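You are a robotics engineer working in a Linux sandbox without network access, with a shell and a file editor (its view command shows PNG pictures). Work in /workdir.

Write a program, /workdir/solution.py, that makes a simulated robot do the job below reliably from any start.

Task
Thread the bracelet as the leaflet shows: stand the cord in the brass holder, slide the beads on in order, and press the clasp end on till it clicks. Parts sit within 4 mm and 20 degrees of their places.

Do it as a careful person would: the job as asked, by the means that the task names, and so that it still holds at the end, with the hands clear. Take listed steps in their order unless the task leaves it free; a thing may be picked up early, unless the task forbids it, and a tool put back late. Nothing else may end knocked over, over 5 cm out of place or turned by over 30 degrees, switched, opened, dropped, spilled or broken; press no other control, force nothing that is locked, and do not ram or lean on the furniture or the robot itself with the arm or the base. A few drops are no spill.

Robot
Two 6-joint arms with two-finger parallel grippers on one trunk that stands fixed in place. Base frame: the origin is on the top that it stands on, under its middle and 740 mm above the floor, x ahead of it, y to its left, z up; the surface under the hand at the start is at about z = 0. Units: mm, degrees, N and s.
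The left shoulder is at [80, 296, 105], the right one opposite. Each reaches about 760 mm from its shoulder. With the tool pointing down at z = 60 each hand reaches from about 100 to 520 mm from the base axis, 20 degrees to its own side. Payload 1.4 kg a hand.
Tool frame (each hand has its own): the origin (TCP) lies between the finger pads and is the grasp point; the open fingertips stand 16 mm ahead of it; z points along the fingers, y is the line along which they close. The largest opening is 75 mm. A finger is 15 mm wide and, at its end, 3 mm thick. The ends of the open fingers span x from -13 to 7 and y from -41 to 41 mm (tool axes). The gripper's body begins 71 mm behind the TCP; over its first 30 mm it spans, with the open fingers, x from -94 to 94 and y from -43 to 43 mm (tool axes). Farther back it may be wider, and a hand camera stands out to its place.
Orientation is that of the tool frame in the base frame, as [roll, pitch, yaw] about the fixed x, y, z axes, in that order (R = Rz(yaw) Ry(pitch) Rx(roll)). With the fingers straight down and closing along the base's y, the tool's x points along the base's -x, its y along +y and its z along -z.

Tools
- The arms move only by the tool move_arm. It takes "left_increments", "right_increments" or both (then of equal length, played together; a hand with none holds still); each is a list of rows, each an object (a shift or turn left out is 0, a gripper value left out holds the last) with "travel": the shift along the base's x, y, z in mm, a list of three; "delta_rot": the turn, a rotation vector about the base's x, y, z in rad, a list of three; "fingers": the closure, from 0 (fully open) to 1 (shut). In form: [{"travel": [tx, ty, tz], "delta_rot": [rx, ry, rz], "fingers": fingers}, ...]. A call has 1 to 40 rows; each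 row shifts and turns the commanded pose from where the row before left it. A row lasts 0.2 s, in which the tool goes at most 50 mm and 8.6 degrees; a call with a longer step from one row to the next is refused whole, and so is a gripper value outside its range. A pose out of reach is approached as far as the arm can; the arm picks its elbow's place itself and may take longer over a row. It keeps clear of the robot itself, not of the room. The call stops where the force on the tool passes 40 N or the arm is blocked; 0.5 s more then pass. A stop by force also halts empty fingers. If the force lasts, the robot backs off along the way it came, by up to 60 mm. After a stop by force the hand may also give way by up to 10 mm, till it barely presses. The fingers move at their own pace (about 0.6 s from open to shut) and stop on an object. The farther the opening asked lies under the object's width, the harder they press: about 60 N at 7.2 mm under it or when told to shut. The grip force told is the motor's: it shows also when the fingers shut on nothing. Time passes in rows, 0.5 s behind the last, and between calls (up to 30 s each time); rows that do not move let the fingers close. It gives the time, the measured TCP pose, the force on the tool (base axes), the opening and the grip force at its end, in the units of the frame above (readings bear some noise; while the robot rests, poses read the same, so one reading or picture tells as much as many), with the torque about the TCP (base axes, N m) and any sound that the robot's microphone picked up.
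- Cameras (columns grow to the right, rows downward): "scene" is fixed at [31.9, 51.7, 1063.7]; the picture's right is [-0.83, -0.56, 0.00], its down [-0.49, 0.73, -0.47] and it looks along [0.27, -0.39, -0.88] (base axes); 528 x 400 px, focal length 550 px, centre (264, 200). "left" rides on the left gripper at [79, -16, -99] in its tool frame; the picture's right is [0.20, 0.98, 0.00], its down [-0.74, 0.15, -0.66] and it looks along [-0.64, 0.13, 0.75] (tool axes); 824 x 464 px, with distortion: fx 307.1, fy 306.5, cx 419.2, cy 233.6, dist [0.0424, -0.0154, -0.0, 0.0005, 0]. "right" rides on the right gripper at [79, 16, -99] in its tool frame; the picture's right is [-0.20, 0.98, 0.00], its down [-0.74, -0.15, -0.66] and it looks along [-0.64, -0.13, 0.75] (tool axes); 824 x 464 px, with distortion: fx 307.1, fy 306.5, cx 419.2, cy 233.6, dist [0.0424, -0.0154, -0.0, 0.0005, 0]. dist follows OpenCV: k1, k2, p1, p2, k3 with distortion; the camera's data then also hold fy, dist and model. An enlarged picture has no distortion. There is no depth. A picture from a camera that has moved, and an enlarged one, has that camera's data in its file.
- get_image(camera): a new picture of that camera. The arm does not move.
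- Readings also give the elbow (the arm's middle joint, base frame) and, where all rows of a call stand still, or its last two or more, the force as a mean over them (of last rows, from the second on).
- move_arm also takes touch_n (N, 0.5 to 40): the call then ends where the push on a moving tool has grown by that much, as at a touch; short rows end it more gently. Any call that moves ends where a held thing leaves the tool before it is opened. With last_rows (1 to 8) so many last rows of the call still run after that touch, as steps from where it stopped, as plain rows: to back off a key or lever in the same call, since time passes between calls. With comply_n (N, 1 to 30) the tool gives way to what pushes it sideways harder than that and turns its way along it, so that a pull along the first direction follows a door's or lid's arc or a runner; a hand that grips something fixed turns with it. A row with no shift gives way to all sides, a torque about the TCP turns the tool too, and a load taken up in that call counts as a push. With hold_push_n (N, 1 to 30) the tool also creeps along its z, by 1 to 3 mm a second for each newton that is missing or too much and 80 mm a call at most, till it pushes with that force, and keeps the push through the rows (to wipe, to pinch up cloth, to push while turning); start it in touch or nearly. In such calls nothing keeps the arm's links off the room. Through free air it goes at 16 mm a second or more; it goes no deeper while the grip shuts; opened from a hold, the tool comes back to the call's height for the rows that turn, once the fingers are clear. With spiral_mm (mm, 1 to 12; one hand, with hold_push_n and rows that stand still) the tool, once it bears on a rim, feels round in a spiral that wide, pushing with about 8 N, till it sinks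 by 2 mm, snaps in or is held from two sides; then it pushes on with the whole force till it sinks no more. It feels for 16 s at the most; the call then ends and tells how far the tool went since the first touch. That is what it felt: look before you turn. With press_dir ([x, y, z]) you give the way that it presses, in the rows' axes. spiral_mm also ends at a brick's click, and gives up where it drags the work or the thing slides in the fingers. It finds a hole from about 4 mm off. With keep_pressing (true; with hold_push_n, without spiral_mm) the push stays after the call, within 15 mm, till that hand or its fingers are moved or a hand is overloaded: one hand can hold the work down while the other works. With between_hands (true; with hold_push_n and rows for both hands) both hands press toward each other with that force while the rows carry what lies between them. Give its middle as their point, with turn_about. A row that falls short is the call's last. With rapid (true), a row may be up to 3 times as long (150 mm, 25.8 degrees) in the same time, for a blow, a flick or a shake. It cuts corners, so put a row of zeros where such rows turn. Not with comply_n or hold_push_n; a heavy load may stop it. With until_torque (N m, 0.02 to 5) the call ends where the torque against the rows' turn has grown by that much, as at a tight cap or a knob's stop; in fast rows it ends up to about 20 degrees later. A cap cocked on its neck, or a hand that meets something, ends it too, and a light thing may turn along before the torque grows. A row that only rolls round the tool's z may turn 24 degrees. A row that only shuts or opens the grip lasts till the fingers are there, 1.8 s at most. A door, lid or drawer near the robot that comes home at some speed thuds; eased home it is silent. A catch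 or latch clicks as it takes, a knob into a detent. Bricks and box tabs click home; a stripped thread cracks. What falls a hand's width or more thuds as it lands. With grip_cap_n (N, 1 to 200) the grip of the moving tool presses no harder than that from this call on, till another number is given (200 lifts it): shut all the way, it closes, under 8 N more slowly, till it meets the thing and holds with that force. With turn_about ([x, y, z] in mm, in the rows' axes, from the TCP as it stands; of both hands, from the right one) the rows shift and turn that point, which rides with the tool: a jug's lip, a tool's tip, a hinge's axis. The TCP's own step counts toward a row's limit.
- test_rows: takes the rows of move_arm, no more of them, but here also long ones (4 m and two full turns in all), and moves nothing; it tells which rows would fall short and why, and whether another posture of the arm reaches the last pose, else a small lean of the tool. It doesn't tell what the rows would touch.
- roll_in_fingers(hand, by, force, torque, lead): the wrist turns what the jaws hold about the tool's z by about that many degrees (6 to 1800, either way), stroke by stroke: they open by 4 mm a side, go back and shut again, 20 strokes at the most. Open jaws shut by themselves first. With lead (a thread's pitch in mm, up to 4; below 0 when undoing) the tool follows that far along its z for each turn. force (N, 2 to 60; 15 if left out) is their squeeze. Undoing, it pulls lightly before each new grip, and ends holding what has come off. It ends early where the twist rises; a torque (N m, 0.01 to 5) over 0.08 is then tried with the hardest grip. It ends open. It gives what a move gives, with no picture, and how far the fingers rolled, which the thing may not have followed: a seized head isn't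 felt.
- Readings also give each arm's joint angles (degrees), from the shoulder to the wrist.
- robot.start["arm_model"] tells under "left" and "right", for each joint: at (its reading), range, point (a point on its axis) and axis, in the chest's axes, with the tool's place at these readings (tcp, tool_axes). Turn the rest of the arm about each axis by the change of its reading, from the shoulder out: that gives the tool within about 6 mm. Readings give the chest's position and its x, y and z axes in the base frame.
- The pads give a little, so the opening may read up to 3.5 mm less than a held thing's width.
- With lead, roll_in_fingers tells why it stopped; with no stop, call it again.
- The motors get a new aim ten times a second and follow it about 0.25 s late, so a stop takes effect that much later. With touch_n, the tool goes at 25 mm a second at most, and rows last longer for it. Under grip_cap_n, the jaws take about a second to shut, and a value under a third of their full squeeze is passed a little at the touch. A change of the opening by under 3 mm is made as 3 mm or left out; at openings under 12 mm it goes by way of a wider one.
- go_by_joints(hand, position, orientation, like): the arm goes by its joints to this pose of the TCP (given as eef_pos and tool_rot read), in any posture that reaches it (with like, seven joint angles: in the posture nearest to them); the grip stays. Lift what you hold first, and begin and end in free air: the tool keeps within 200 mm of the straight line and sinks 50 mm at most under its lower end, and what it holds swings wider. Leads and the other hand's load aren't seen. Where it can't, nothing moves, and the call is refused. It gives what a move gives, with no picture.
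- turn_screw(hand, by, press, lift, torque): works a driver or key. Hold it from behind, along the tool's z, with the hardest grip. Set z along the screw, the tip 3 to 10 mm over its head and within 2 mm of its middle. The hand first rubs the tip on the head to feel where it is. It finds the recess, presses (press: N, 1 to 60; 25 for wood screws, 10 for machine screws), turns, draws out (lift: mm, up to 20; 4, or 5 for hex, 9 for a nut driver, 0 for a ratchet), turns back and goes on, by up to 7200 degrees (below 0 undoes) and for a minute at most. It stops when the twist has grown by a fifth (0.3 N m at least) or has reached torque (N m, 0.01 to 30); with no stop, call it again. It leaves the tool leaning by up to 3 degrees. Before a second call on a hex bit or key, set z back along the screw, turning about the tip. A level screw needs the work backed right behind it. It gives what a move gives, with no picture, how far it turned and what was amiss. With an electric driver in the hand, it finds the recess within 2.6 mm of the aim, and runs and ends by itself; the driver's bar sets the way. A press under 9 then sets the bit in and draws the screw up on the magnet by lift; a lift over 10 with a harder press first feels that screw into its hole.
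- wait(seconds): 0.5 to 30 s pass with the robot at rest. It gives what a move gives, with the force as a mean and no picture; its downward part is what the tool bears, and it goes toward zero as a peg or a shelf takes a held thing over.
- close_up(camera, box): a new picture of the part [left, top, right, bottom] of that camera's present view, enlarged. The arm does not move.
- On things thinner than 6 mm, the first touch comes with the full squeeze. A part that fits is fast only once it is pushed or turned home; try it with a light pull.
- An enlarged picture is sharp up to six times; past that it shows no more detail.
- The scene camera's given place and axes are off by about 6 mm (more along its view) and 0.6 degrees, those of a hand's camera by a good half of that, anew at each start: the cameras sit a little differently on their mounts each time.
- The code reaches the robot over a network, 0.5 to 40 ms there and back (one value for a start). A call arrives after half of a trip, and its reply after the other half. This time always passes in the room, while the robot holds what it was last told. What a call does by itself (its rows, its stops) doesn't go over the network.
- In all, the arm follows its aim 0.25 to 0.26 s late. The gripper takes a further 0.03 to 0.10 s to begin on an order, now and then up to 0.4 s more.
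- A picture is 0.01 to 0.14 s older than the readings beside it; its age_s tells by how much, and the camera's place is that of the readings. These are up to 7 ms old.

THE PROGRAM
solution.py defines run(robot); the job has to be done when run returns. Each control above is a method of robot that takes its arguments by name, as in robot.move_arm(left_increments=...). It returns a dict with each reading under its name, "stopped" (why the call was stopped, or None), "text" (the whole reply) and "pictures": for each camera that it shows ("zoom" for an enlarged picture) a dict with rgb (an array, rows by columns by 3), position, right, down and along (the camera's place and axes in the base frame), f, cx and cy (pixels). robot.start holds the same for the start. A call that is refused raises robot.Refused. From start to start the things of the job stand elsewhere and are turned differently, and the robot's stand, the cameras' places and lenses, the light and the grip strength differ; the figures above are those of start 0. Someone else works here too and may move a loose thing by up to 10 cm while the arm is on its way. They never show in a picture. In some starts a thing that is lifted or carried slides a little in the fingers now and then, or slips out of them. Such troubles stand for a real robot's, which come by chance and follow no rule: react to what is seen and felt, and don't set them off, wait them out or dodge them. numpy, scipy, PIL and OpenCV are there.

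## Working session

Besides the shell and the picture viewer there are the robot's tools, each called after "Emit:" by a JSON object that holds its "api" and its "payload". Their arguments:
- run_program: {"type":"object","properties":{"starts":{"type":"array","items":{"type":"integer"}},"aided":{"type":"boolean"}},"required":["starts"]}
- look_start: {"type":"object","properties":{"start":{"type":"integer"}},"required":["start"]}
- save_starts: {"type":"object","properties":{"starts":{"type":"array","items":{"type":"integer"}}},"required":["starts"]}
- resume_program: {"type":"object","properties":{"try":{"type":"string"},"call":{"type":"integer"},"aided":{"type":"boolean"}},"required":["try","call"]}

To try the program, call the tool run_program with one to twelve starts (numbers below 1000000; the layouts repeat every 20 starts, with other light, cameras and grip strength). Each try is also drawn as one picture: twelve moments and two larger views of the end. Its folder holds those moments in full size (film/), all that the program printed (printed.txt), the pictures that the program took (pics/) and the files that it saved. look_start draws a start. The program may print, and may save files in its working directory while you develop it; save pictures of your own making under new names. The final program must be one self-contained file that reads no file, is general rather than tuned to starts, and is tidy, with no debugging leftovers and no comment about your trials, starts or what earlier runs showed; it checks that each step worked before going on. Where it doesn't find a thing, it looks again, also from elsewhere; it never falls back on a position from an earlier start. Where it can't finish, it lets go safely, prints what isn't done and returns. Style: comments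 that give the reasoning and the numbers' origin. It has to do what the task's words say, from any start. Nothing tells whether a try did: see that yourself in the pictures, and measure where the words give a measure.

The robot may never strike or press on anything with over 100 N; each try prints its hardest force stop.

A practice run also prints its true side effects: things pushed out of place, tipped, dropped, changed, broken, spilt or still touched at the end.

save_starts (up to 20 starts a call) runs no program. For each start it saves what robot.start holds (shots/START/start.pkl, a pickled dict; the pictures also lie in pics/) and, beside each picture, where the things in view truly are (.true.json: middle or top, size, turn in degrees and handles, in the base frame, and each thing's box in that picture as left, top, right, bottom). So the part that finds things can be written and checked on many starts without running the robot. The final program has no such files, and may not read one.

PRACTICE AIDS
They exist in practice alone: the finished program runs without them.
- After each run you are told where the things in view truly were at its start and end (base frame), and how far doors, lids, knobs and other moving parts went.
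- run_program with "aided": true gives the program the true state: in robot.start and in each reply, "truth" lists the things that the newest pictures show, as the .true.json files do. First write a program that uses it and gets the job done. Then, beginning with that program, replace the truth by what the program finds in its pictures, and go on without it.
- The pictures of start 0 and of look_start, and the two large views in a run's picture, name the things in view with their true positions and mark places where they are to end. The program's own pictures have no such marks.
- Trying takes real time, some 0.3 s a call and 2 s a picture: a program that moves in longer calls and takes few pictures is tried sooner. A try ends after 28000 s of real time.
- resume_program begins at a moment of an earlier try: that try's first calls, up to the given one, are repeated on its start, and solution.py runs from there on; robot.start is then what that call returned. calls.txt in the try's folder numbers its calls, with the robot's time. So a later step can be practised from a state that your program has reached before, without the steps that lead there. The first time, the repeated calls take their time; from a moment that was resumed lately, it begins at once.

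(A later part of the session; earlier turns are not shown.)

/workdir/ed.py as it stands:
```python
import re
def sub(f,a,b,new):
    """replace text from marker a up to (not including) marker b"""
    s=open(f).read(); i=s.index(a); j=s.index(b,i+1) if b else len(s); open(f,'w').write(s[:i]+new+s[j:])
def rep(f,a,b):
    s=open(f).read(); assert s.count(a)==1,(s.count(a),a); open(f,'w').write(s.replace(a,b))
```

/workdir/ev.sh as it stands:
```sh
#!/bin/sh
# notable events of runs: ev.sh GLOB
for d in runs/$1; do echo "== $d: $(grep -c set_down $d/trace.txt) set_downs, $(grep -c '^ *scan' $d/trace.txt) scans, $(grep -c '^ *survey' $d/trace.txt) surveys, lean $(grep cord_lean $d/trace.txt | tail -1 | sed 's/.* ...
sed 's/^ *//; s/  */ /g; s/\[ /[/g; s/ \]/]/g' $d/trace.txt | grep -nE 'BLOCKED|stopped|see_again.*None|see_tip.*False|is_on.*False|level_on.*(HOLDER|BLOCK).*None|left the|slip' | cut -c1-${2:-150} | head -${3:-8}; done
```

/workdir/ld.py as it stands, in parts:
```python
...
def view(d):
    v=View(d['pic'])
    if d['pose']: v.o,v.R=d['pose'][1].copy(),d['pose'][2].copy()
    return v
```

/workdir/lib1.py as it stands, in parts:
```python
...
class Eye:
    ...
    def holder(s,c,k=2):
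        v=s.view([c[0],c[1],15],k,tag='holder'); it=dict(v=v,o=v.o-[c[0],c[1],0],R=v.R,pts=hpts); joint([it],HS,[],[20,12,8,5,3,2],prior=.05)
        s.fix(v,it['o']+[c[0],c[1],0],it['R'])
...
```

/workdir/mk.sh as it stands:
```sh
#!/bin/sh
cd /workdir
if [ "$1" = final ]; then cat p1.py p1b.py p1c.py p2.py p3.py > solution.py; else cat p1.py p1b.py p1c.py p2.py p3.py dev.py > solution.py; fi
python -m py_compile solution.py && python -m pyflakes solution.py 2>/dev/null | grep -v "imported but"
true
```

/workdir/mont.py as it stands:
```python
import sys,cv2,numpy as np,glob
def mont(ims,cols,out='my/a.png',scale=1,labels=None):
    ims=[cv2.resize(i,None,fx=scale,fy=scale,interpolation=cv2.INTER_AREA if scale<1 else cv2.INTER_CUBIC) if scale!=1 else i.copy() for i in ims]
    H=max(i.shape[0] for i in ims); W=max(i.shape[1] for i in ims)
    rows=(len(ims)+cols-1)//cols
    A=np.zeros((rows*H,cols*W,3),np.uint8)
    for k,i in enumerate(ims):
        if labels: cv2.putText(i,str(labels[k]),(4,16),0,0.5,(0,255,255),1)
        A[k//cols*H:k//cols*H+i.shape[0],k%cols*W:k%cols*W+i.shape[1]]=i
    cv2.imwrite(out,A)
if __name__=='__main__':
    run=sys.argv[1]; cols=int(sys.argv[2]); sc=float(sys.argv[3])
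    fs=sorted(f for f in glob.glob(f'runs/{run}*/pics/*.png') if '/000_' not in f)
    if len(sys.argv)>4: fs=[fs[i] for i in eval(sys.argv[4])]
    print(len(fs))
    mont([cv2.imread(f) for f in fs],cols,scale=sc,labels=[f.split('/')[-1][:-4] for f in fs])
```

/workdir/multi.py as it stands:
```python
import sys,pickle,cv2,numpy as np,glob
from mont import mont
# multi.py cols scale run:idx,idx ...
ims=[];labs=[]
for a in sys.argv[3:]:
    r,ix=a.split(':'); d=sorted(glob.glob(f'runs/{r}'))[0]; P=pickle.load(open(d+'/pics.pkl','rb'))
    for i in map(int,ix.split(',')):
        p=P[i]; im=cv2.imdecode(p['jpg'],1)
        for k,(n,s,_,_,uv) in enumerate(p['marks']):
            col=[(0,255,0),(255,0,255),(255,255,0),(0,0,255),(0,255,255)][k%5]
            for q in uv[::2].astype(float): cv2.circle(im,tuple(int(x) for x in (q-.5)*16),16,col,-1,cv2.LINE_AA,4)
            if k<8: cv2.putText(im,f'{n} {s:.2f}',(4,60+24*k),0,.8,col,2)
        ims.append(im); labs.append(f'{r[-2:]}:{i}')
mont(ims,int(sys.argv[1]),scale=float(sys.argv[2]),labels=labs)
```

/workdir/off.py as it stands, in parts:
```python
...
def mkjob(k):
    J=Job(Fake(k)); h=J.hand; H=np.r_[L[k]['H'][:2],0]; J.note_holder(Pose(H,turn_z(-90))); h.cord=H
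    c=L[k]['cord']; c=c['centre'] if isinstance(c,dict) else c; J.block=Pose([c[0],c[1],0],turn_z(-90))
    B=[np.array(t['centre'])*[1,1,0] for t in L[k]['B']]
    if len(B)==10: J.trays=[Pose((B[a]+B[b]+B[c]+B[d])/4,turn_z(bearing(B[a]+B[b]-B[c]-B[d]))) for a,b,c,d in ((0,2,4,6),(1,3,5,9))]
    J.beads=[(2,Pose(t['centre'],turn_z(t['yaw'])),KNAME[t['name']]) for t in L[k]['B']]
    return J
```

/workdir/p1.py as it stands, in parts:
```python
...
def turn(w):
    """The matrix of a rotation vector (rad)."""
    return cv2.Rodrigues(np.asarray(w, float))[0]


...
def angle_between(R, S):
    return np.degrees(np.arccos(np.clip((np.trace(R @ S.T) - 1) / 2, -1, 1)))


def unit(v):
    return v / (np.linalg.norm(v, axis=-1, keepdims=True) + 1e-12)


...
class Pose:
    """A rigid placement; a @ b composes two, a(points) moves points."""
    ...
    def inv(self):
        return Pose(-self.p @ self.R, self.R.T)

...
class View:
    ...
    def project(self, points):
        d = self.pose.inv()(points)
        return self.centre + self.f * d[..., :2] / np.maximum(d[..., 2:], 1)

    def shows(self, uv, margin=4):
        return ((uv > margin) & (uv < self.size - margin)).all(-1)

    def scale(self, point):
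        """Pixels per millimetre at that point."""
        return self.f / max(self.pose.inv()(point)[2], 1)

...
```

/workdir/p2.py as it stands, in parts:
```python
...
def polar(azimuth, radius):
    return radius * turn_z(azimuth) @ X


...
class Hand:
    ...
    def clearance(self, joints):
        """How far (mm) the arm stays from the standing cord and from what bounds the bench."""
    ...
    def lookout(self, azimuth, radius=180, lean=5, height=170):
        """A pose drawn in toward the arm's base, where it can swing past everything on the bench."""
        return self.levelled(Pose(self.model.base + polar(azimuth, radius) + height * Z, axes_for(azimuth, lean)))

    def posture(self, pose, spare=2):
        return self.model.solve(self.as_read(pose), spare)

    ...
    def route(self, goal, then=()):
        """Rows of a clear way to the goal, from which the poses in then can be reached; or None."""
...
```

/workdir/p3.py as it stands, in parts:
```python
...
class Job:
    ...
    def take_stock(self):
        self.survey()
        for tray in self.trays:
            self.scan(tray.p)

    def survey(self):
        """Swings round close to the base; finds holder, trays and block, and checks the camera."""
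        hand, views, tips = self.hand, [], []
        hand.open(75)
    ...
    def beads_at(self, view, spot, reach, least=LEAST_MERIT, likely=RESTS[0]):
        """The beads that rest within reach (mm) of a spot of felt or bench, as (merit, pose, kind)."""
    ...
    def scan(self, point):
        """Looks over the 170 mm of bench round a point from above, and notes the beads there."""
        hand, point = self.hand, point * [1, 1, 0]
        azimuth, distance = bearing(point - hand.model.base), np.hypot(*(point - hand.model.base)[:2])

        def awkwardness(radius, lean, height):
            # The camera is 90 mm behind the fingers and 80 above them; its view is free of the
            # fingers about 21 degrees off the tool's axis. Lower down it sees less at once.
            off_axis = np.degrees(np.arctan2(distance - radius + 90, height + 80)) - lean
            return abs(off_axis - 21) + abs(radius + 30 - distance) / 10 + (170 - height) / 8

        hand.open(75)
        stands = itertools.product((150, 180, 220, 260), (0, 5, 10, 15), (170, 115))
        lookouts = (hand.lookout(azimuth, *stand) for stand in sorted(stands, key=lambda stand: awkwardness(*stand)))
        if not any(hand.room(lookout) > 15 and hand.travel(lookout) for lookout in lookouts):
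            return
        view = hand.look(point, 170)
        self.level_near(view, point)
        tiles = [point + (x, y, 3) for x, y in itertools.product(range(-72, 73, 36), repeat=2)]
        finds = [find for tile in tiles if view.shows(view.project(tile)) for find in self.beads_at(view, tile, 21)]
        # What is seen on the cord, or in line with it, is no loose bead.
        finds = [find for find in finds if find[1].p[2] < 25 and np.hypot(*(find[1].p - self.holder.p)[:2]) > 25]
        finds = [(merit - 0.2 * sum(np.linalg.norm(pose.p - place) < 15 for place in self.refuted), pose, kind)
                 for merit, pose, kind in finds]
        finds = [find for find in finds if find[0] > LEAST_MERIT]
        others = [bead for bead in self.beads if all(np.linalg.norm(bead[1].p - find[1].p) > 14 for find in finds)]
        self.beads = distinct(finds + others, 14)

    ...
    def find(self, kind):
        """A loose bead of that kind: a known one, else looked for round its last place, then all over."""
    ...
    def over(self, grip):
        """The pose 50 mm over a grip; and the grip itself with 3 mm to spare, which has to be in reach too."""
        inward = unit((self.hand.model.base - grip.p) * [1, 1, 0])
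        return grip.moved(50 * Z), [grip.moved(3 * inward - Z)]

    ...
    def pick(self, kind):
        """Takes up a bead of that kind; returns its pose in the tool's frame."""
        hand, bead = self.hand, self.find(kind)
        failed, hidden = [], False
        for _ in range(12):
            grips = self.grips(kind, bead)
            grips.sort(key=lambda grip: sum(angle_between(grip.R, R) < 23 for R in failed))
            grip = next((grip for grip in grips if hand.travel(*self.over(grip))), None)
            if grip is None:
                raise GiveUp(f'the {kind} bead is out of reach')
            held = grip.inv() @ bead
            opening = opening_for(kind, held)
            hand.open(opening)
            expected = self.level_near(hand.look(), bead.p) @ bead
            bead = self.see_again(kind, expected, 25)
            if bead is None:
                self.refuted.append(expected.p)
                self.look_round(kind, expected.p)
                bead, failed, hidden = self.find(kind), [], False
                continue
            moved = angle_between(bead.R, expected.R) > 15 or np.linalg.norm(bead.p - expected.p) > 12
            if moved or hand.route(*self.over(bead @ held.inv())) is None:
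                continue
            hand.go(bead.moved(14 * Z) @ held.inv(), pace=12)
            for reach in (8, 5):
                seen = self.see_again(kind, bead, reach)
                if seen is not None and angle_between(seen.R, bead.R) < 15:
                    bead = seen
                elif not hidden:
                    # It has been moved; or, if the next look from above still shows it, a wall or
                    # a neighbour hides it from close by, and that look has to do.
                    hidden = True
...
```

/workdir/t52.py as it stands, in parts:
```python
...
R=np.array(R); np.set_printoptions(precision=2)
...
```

```bash
cd /workdir; python multi.py 2 0.8 '034_start85:7,53,58,72'; sed -n '453,459p;479,484p;560,570p' runs/034_start85/trace.txt | cut -c1-150
```

```text
      scan([ 217.1 -291.5    0. ])
        .402 t409.8 n1 [0. 0. 0.] -> [217.6, -93.4, 170.4] F [-0.29, -0.43, -0.33] w 74.5  
          .404 t413.6 n16 [  -7.4 -198.2   -0.3] -> [210.7, -288.7, 169.1] F [1.4, 1.9, 1.7] w 74.5  
        travel(<[ 209.8 -291.9  170.9] y-177 t8.1>) = True
          ~frame [-0.1 -4.1  0.1] 1.1
        level_on(v53,TRAY,<[ 217.1 -291.5    0. ] y-60 t0.0>,45) = <[ 215.  -297.8   -0. ] y-61 t0.0>
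      survey()
      scan([ 212.1 -309.4    0. ])
        .420 t443.9 n1 [0. 0. 0.] -> [228.7, -104.8, 168.9] F [-0.68, -0.21, -0.42] w 74.5  
          .422 t448.0 n17 [ -18.8 -204.7    1.3] -> [216.5, -308.5, 172.4] F [1.1, 0.6, 0.4] w 74.5  
        travel(<[ 209.7 -309.3  171.1] y176 t8.2>) = True
          ~frame [-0.5 -4.2  0.1] 1.3
        level_on(v58,TRAY,<[ 212.1 -309.4    0. ] y-60 t0.0>,45) = <[ 216.5 -295.4   -0. ] y-61 t0.0>
      scan([ 173.5 -339.2    0. ])
        .476 t595.9 n1 [0. 0. 0.] -> [177.3, -203.4, 170.2] F [0.58, 0.33, 0.23] w 74.5  
          .478 t600.1 n18 [  24.3 -145.4  -55.2] -> [201.2, -348.3, 115.9] F [-0.4, 0.6, 0.6] w 74.5  
        travel(<[ 201.8 -349.   116.7] y161 t3.0>) = True
          ~frame [-1.9 -3.4  0.1] 1.7
        level_on(v72,TRAY,<[ 216.5 -295.4   -0. ] y-61 t0.0>,45) = <[ 217.8 -294.9    0. ] y-61 t0.0>
        found 72 blue 2.04 <[ 197.  -304.5   11.8] y111 t0.0>
        found 72 teal 2.11 <[ 237.4 -282.4   11.1] y100 t0.0>
        found 72 teal 2.11 <[ 237.4 -282.4   11.1] y100 t0.0>
      scan([ 166.9 -479.1    0. ])
        .480 t608.0 n1 [0. 0. 0.] -> [201.1, -348.3, 115.7] F [0.13, 0.34, 0.49] w 74.5  
```

View /workdir/my/a.png

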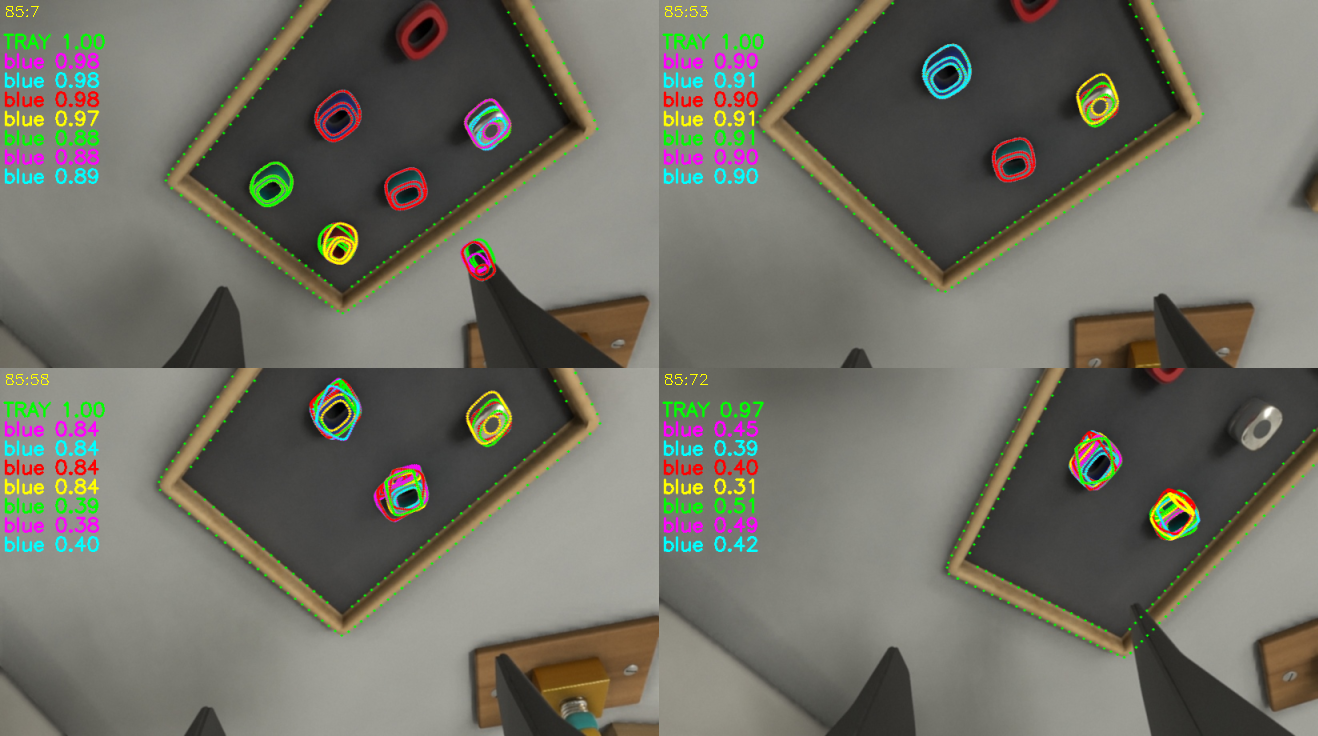

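```bash
cd /workdir; sed -n '165,400p' runs/034_start86/trace.txt | grep -vE '~frame|\? short|= False' | cut -c1-150 | head -60; cat > t54.py <<'E'
from off import *
J=mkjob(5); h=J.hand
print(h.model.range.T)
for height in (170,140,115,90):
  for r in (110,130,150,180,220,260):
    print(height,r,' '.join(f'{l}:{(lambda q: "--" if q is None else f"{q[3]:.0f}/{h.clearance(q):.0f}")(h.posture(h.lookout(0,r,l,height)))}' for l in (-20,-15,-10,-5,0,5,10,15)))
E
python t54.py
```

```text
      .146 t134.0 n19 [ -1.3 -12.9  -1.5] -> [145.4, 44.6, 75.1] F [-0.6, -0.6, -0.5] w 25.0  
    travel(<[146.5  43.4  72. ] y-64 t28.0>,(<[145.7  40.5  21. ] y-64 t28.0>)) = True
    .147 t134.7 n1 [0. 0. 0.] -> [145.3, 44.7, 75.2] F [0.0, 0.37, 0.05] w 21.1  
    level_on(v23,TRAY,<[134.2  -2.3   0. ] y-73 t0.0>,45) = None
    see_again(spacer,<[144.8  46.8   7.5] y116 t0.0>,25) = <[151.5  56.4  11.2] y116 t0.0>
      .155 t141.2 n20 [ 2.6 11.4  6.8] -> [148.8, 54.8, 84.0] F [1.0, 0.2, 0.8] w 21.1  
    travel(<[147.7  55.7  75.6] y-169 t28.0>,(<[147.   52.8  24.6] y-169 t28.0>)) = True
    .156 t142.4 n1 [0. 0. 0.] -> [149.0, 54.9, 83.2] F [0.05, -1.53, -0.81] w 25.0  
    level_on(v25,TRAY,<[134.2  -2.3   0. ] y-73 t0.0>,45) = <[134.3  -2.1  -0. ] y-73 t0.0>
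    see_again(spacer,<[151.8  56.5  11.2] y116 t0.0>,25) = <[145.1  46.9   7.5] y116 t0.0>
      .168 t148.8 n20 [ -2.  -11.2  -5.4] -> [145.0, 44.3, 77.3] F [1.0, 0.8, 0.4] w 25.0  
    travel(<[146.8  43.4  71.9] y-64 t28.0>,(<[146.   40.5  20.9] y-64 t28.0>)) = True
    .169 t150.1 n1 [0. 0. 0.] -> [145.5, 44.4, 77.2] F [0.04, 1.28, 0.01] w 21.1  
    level_on(v27,TRAY,<[134.3  -2.1  -0. ] y-73 t0.0>,45) = None
    see_again(spacer,<[145.1  46.9   7.5] y116 t0.0>,25) = <[151.9  57.6   9.8] y116 t0.0>
      .177 t156.5 n19 [ 2.4 12.7  2.6] -> [149.1, 56.9, 81.2] F [0.4, -1.5, -0.4] w 21.1  
    travel(<[148.2  56.9  74.2] y-169 t28.0>,(<[147.5  54.   23.2] y-169 t28.0>)) = True
    .178 t157.2 n1 [0. 0. 0.] -> [149.1, 56.9, 81.3] F [0.12, -0.76, -0.24] w 25.0  
    level_on(v29,TRAY,<[134.3  -2.1  -0. ] y-73 t0.0>,45) = <[134.1  -2.1   0. ] y-73 t0.0>
    see_again(spacer,<[151.6  57.7   9.8] y116 t0.0>,25) = <[144.8  46.9   7.5] y116 t0.0>
      .190 t163.4 n19 [ -2.7 -13.   -3.4] -> [145.7, 44.2, 76.4] F [-0.1, -0.4, -0.5] w 25.0  
    travel(<[146.4  43.5  72. ] y-64 t28.0>,(<[145.7  40.6  21. ] y-64 t28.0>)) = True
    .191 t164.6 n1 [0. 0. 0.] -> [146.0, 44.2, 76.2] F [0.12, 1.4, 0.16] w 21.1  
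    level_on(v31,TRAY,<[134.1  -2.1   0. ] y-73 t0.0>,45) = None
    see_again(spacer,<[144.8  46.9   7.5] y116 t0.0>,25) = <[151.5  58.2   9.1] y117 t0.0>
      .199 t170.8 n19 [ 1.7 13.6  3.4] -> [149.0, 56.6, 80.7] F [0.2, -0.8, -0.1] w 21.1  
    travel(<[147.7  57.4  73.6] y-168 t28.0>,(<[147.   54.5  22.6] y-168 t28.0>)) = True
    .200 t172.1 n1 [0. 0. 0.] -> [149.0, 56.7, 80.8] F [0.29, -0.35, 0.06] w 25.0  
    level_on(v33,TRAY,<[134.1  -2.1   0. ] y-73 t0.0>,45) = <[134.2  -2.1  -0. ] y-73 t0.0>
    see_again(spacer,<[151.7  58.2   9.1] y116 t0.0>,25) = <[144.8  46.9   7.6] y116 t0.0>
      .212 t178.3 n19 [ -2.7 -13.2  -2.8] -> [145.0, 44.2, 77.7] F [-0.5, 0.4, 0.5] w 25.0  
    travel(<[146.4  43.5  72.1] y-64 t28.0>,(<[145.7  40.6  21.1] y-64 t28.0>)) = True
    .213 t179.6 n1 [0. 0. 0.] -> [144.8, 44.2, 77.6] F [0.53, 1.16, 0.22] w 21.1  
    level_on(v35,TRAY,<[134.2  -2.1  -0. ] y-73 t0.0>,45) = None
    see_again(spacer,<[144.8  46.9   7.6] y116 t0.0>,25) = <[151.7  57.7   9.9] y117 t0.0>
      .221 t185.7 n19 [ 3.1 13.4  3.2] -> [148.9, 57.4, 81.7] F [0.1, -2.2, -0.1] w 21.1  
    travel(<[148.   56.9  74.3] y-168 t28.0>,(<[147.2  54.   23.3] y-168 t28.0>)) = True
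    .222 t186.9 n1 [0. 0. 0.] -> [149.1, 57.3, 81.9] F [0.38, 0.38, 0.32] w 25.0  
    level_on(v37,TRAY,<[134.2  -2.1  -0. ] y-73 t0.0>,45) = <[134.6  -2.5   0. ] y-73 t0.0>
    see_again(spacer,<[152.   57.3   9.9] y117 t0.0>,25) = <[145.   46.6   7.7] y115 t0.0>
      .234 t193.1 n19 [ -2.7 -14.1  -4.1] -> [145.2, 43.4, 76.3] F [-0.2, 0.7, 0.4] w 25.0  
    travel(<[146.7  43.1  72.1] y-65 t28.0>,(<[145.9  40.2  21.1] y-65 t28.0>)) = True
    .235 t193.8 n1 [0. 0. 0.] -> [145.3, 43.4, 76.3] F [1.04, 2.35, 0.97] w 21.1  
    level_on(v39,TRAY,<[134.6  -2.5   0. ] y-73 t0.0>,45) = None
    see_again(spacer,<[145.   46.6   7.7] y115 t0.0>,25) = <[151.3  58.6   8.8] y118 t0.0>
.238 t196.1 n2 [0. 0. 0.] -> [145.4, 43.3, 76.2] F [0.52, 0.98, 0.29] w 21.1  
  .240 t198.3 n8 [ -26.2 -173.5   93.5] -> [119.4, -130.4, 169.7] F [0.4, -0.2, 0.2] w 21.1  
travel(<[ 119.5 -130.3  163.9] y-109 t4.7>) = True
[[-148.  -88.    2.  -88.    2. -118.]
 [ 173.  118.  175.   88.  178.  118.]]
170 110 -20:-- -15:-- -10:-- -5:-- 0:-- 5:-- 10:-- 15:84/147
170 130 -20:-- -15:-- -10:-- -5:-- 0:-- 5:-- 10:84/121 15:82/130
170 150 -20:-- -15:-- -10:-- -5:-- 0:-- 5:85/97 10:82/105 15:79/114
170 180 -20:-- -15:-- -10:-- -5:-- 0:-- 5:83/77 10:80/85 15:76/93
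170 220 -20:-- -15:-- -10:-- -5:-- 0:86/57 5:82/62 10:77/67 15:73/73
170 260 -20:-- -15:-- -10:-- -5:-- 0:-- 5:81/54 10:77/54 15:72/54
140 110 -20:-- -15:-- -10:-- -5:-- 0:85/118 5:83/125 10:81/132 15:79/140
140 130 -20:-- -15:-- -10:-- -5:85/95 0:83/101 5:81/107 10:78/114 15:76/122
140 150 -20:-- -15:-- -10:-- -5:84/79 0:81/84 5:79/90 10:76/97 15:73/105
140 180 -20:-- -15:-- -10:-- -5:83/59 0:80/63 5:76/68 10:73/74 15:70/81
140 220 -20:-- -15:-- -10:-- -5:83/49 0:79/49 5:75/50 10:71/53 15:67/58
140 260 -20:-- -15:-- -10:-- -5:84/49 0:79/49 5:74/49 10:70/50 15:65/52
115 110 -20:-- -15:85/73 -10:83/83 -5:81/95 0:79/108 5:78/122 10:76/131 15:74/138
115 130 -20:-- -15:84/64 -10:82/73 -5:80/84 0:77/96 5:75/107 10:73/113 15:71/120
115 150 -20:-- -15:84/58 -10:81/66 -5:78/75 0:76/84 5:73/90 10:71/96 15:68/102
115 180 -20:-- -15:84/52 -10:81/54 -5:77/58 0:74/63 5:71/67 10:68/72 15:64/78
115 220 -20:-- -15:85/49 -10:81/49 -5:77/49 0:73/49 5:69/50 10:65/51 15:61/54
115 260 -20:-- -15:-- -10:83/49 -5:78/49 0:74/49 5:69/49 10:64/49 15:59/49
90 110 -20:81/61 -15:79/67 -10:77/76 -5:75/87 0:74/99 5:72/112 10:71/126 15:69/138
90 130 -20:81/54 -15:78/58 -10:76/65 -5:74/75 0:72/86 5:70/98 10:68/111 15:66/120
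90 150 -20:81/49 -15:78/52 -10:75/58 -5:73/65 0:70/75 5:67/86 10:65/96 15:63/102
90 180 -20:81/50 -15:78/50 -10:75/52 -5:72/57 0:68/63 5:65/67 10:62/72 15:59/78
90 220 -20:83/49 -15:79/49 -10:75/49 -5:71/49 0:67/49 5:63/50 10:59/51 15:55/54
90 260 -20:-- -15:82/49 -10:77/49 -5:73/49 0:68/49 5:63/49 10:58/49 15:53/49
```

```bash
cd /workdir; python - <<'E'
from ed import rep
rep('p3.py',"""            moved = angle_between(bead.R, expected.R) > 15 or np.linalg.norm(bead.p - expected.p) > 12
            if moved or hand.route(*self.over(bead @ held.inv())) is None:
                continue
""","""            # If it was moved, another grip may suit it better. But each posture reads up to 15 mm
            # differently too, so that is taken as a reason only once.
            if not replanned and (angle_between(bead.R, expected.R) > 15 or np.linalg.norm(bead.p - expected.p) > 12):
                replanned = True
                continue
            if hand.route(*self.over(bead @ held.inv())) is None:
                failed.append(grip.R)
                continue
""")
rep('p3.py',"        failed, hidden = [], False\n","        failed, hidden, replanned = [], False, False\n")
rep('p3.py',"bead, failed, hidden = self.find(kind), [], False","bead, failed, hidden, replanned = self.find(kind), [], False, False")
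rep('p3.py',"itertools.product((150, 180, 220, 260), (0, 5, 10, 15), (170, 115))","itertools.product((150, 180, 220, 260), range(-10, 16, 5), (170, 140, 115))")
rep('p3.py',"""        finds = [find for tile in tiles if view.shows(view.project(tile)) for find in self.beads_at(view, tile, 21)]
""","""        tiles = [tile for tile in tiles if view.shows(view.project(tile), -15 * view.scale(tile))]
        finds = [find for tile in tiles for find in self.beads_at(view, tile, 21)]
""")
rep('p3.py',"""            self.survey()
            yield from [tray.p for tray in self.trays]
            for behind, right in itertools.product((-70, 60, -200), range(-280, 281, 140)):
                yield self.holder((right, behind, 0))
""","""            self.survey()
            # A tray's corner may be behind a finger, or too near the arm's base to be seen with the rest.
            yield from [tray((x, y, 0)) for x, y in itertools.product((-45, 45), (-30, 30)) for tray in self.trays]
            for behind, right in itertools.product((-70, 60, -200), range(-280, 281, 140)):
                yield self.holder((right, behind, 0))
            yield from [self.hand.model.base + polar(azimuth, 130) for azimuth in range(-90, 91, 45)]
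""")
E
cat > t55.py <<'E'
from off import *
# which stand does scan choose, and which true beads are then in view under pitch errors
class Stop(Exception): pass
for k in range(20):
    J=mkjob(k); h=J.hand
    if len(J.trays)<2: print(k,'no trays'); continue
    out=[]
    for tray in J.trays:
        got=[]
        def travel(goal,then=()): got.append(goal); raise Stop
        h.travel=travel; h.open=lambda w:None
        try: J.scan(tray.p)
        except Stop: pass
        g=got[0]; r=np.hypot(*(g.p-h.model.base)[:2]); lean=np.degrees(np.arcsin(g.R[:,2]@unit((g.p-h.model.base)*[1,1,0])))
        B=np.array([p.p for _,p,_ in J.beads if np.linalg.norm(p.p-tray.p)<90]); m=[]
        for err in (-4,0,4):
            cam=Pose(g.p,turn(g.R[:,1]*np.radians(err))@g.R)@h.mount; d=cam.inv()(B); uv=np.array([419,233.6])+307*d[:,:2]/d[:,2:]
            m.append(((np.minimum(uv,[824,464]-uv).min(1))*d[:,2]/307).min())
        out.append(f'd{np.hypot(*(tray.p-h.model.base)[:2]):.0f} stand {r:.0f},{lean:.0f},{g.p[2]:.0f} margin {np.array(m).round()}')
    print(k,*out,sep=' | ')
E
python t55.py
```

```text
0 | d218 stand 180,5,170 margin [52. 66. 79.] | d218 stand 180,5,170 margin [43. 57. 70.]
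1 no trays
2 | d298 stand 260,5,170 margin [60. 73. 86.] | d312 stand 260,10,170 margin [38. 51. 65.]
3 | d313 stand 260,10,170 margin [40. 52. 66.] | d263 stand 220,5,170 margin [61. 74. 88.]
4 | d442 stand 260,15,170 margin [167. 184. 200.] | d189 stand 150,5,170 margin [39. 53. 66.]
5 | d309 stand 260,10,170 margin [31. 44. 57.] | d154 stand 150,5,170 margin [-3. 10. 23.]
6 | d302 stand 260,5,170 margin [43. 56. 70.] | d232 stand 220,0,170 margin [49. 62. 76.]
7 | d322 stand 260,10,170 margin [60. 73. 87.] | d204 stand 180,5,170 margin [55. 68. 82.]
8 | d222 stand 180,5,170 margin [62. 75. 89.] | d351 stand 260,15,170 margin [ 85.  99. 114.]
9 | d372 stand 260,15,170 margin [ 90. 104. 119.] | d173 stand 150,5,170 margin [35. 48. 61.]
10 | d207 stand 180,5,170 margin [53. 67. 81.] | d252 stand 220,5,170 margin [39. 53. 66.]
11 | d315 stand 260,10,170 margin [55. 69. 82.] | d184 stand 150,5,170 margin [62. 76. 89.]
12 | d368 stand 260,15,170 margin [100. 114. 129.] | d232 stand 220,0,170 margin [44. 57. 71.]
13 | d338 stand 260,15,170 margin [50. 63. 77.] | d189 stand 150,5,170 margin [58. 72. 85.]Traceback (most recent call last):
  File "/workdir/t55.py", line 17, in <module>
    cam=Pose(g.p,turn(g.R[:,1]*np.radians(err))@g.R)@h.mount; d=cam.inv()(B); uv=np.array([419,233.6])+307*d[:,:2]/d[:,2:]
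                                                                ~~~~~~~~~^^^
  File "<string>", line 68, in __call__
ValueError: matmul: Input operand 1 has a mismatch in its core dimension 0, with gufunc signature (n?,k),(k,m?)->(n?,m?) (size 3 is different from 0)
```

```bash
cd /workdir; python - <<'E'
from ed import rep
rep('p3.py',"fingers about 21 degrees off","fingers about 22 degrees off")
rep('p3.py',"abs(off_axis - 21)","abs(off_axis - 22)")
rep('t55.py',"; m=[]\n","; m=[]\n        if not len(B): continue\n")
E
python t55.py; awk 'length>118' p3.py
```

```text
0 | d218 stand 180,5,170 margin [52. 66. 79.] | d218 stand 180,5,170 margin [43. 57. 70.]
1 no trays
2 | d298 stand 260,5,170 margin [60. 73. 86.] | d312 stand 260,10,170 margin [38. 51. 65.]
3 | d313 stand 260,10,170 margin [40. 52. 66.] | d263 stand 220,5,170 margin [61. 74. 88.]
4 | d442 stand 260,15,170 margin [167. 184. 200.] | d189 stand 150,5,170 margin [39. 53. 66.]
5 | d309 stand 260,5,170 margin [47. 60. 74.] | d154 stand 150,0,140 margin [18. 29. 40.]
6 | d302 stand 260,5,170 margin [43. 56. 70.] | d232 stand 220,0,170 margin [49. 62. 76.]
7 | d322 stand 260,10,170 margin [60. 73. 87.] | d204 stand 180,5,170 margin [55. 68. 82.]
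8 | d222 stand 180,5,170 margin [62. 75. 89.] | d351 stand 260,15,170 margin [ 85.  99. 114.]
9 | d372 stand 260,15,170 margin [ 90. 104. 119.] | d173 stand 150,5,170 margin [35. 48. 61.]
10 | d207 stand 180,5,170 margin [53. 67. 81.] | d252 stand 220,5,170 margin [39. 53. 66.]
11 | d315 stand 260,10,170 margin [55. 69. 82.] | d184 stand 150,5,170 margin [62. 76. 89.]
12 | d368 stand 260,15,170 margin [100. 114. 129.] | d232 stand 220,0,170 margin [44. 57. 71.]
13 | d338 stand 260,10,170 margin [67. 80. 94.] | d189 stand 150,5,170 margin [58. 72. 85.]
14 | d237 stand 220,0,170 margin [ 77.  91. 104.]
15 | d242 stand 220,0,170 margin [59. 73. 86.] | d370 stand 260,15,170 margin [ 86. 101. 115.]
16 | d408 stand 260,15,170 margin [135. 151. 166.] | d274 stand 220,10,170 margin [50. 64. 77.]
17 | d225 stand 180,5,170 margin [114. 128. 143.] | d232 stand 220,0,170 margin [ 85.  98. 112.]
18 | d284 stand 260,5,170 margin [29. 42. 55.] | d185 stand 150,5,170 margin [52. 65. 79.]
19 | d309 stand 260,5,170 margin [51. 65. 78.] | d193 stand 150,5,170 margin [38. 52. 65.]
```

```bash
cd /workdir; ./mk.sh; ./ev.sh '034_start*' 2>/dev/null | cut -c1-220 | head -40
```

```text
== runs/034_start78: 1 set_downs, 2 scans, 1 surveys, lean 15
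== runs/034_start80: 0 set_downs, 3 scans, 1 surveys, lean 15
676:see_again(spacer,<[250.3 -241.8 6.3] y91 t0.0>,25) = None
== runs/034_start81: 3 set_downs, 3 scans, 1 surveys, lean 25
406:see_again(red,<[256.5 -299.7 10.8] y139 t0.0>,25) = None
== runs/034_start82: 1 set_downs, 2 scans, 1 surveys, lean 23
== runs/034_start83: 0 set_downs, 2 scans, 1 surveys, lean 15
== runs/034_start84: 0 set_downs, 3 scans, 1 surveys, lean 31
163:see_again(teal,<[257.3 -248.9 11.] y42 t0.0>,25) = None
== runs/034_start85: 0 set_downs, 21 scans, 2 surveys, lean 21
== runs/034_start86: 0 set_downs, 2 scans, 1 surveys, lean 23
== runs/034_start87: 0 set_downs, 2 scans, 1 surveys, lean 17
== runs/034_start88: 0 set_downs, 2 scans, 1 surveys, lean 17
== runs/034_start89: 1 set_downs, 2 scans, 1 surveys, lean 15
== runs/034_start90: 5 set_downs, 2 scans, 1 surveys, lean 15
```

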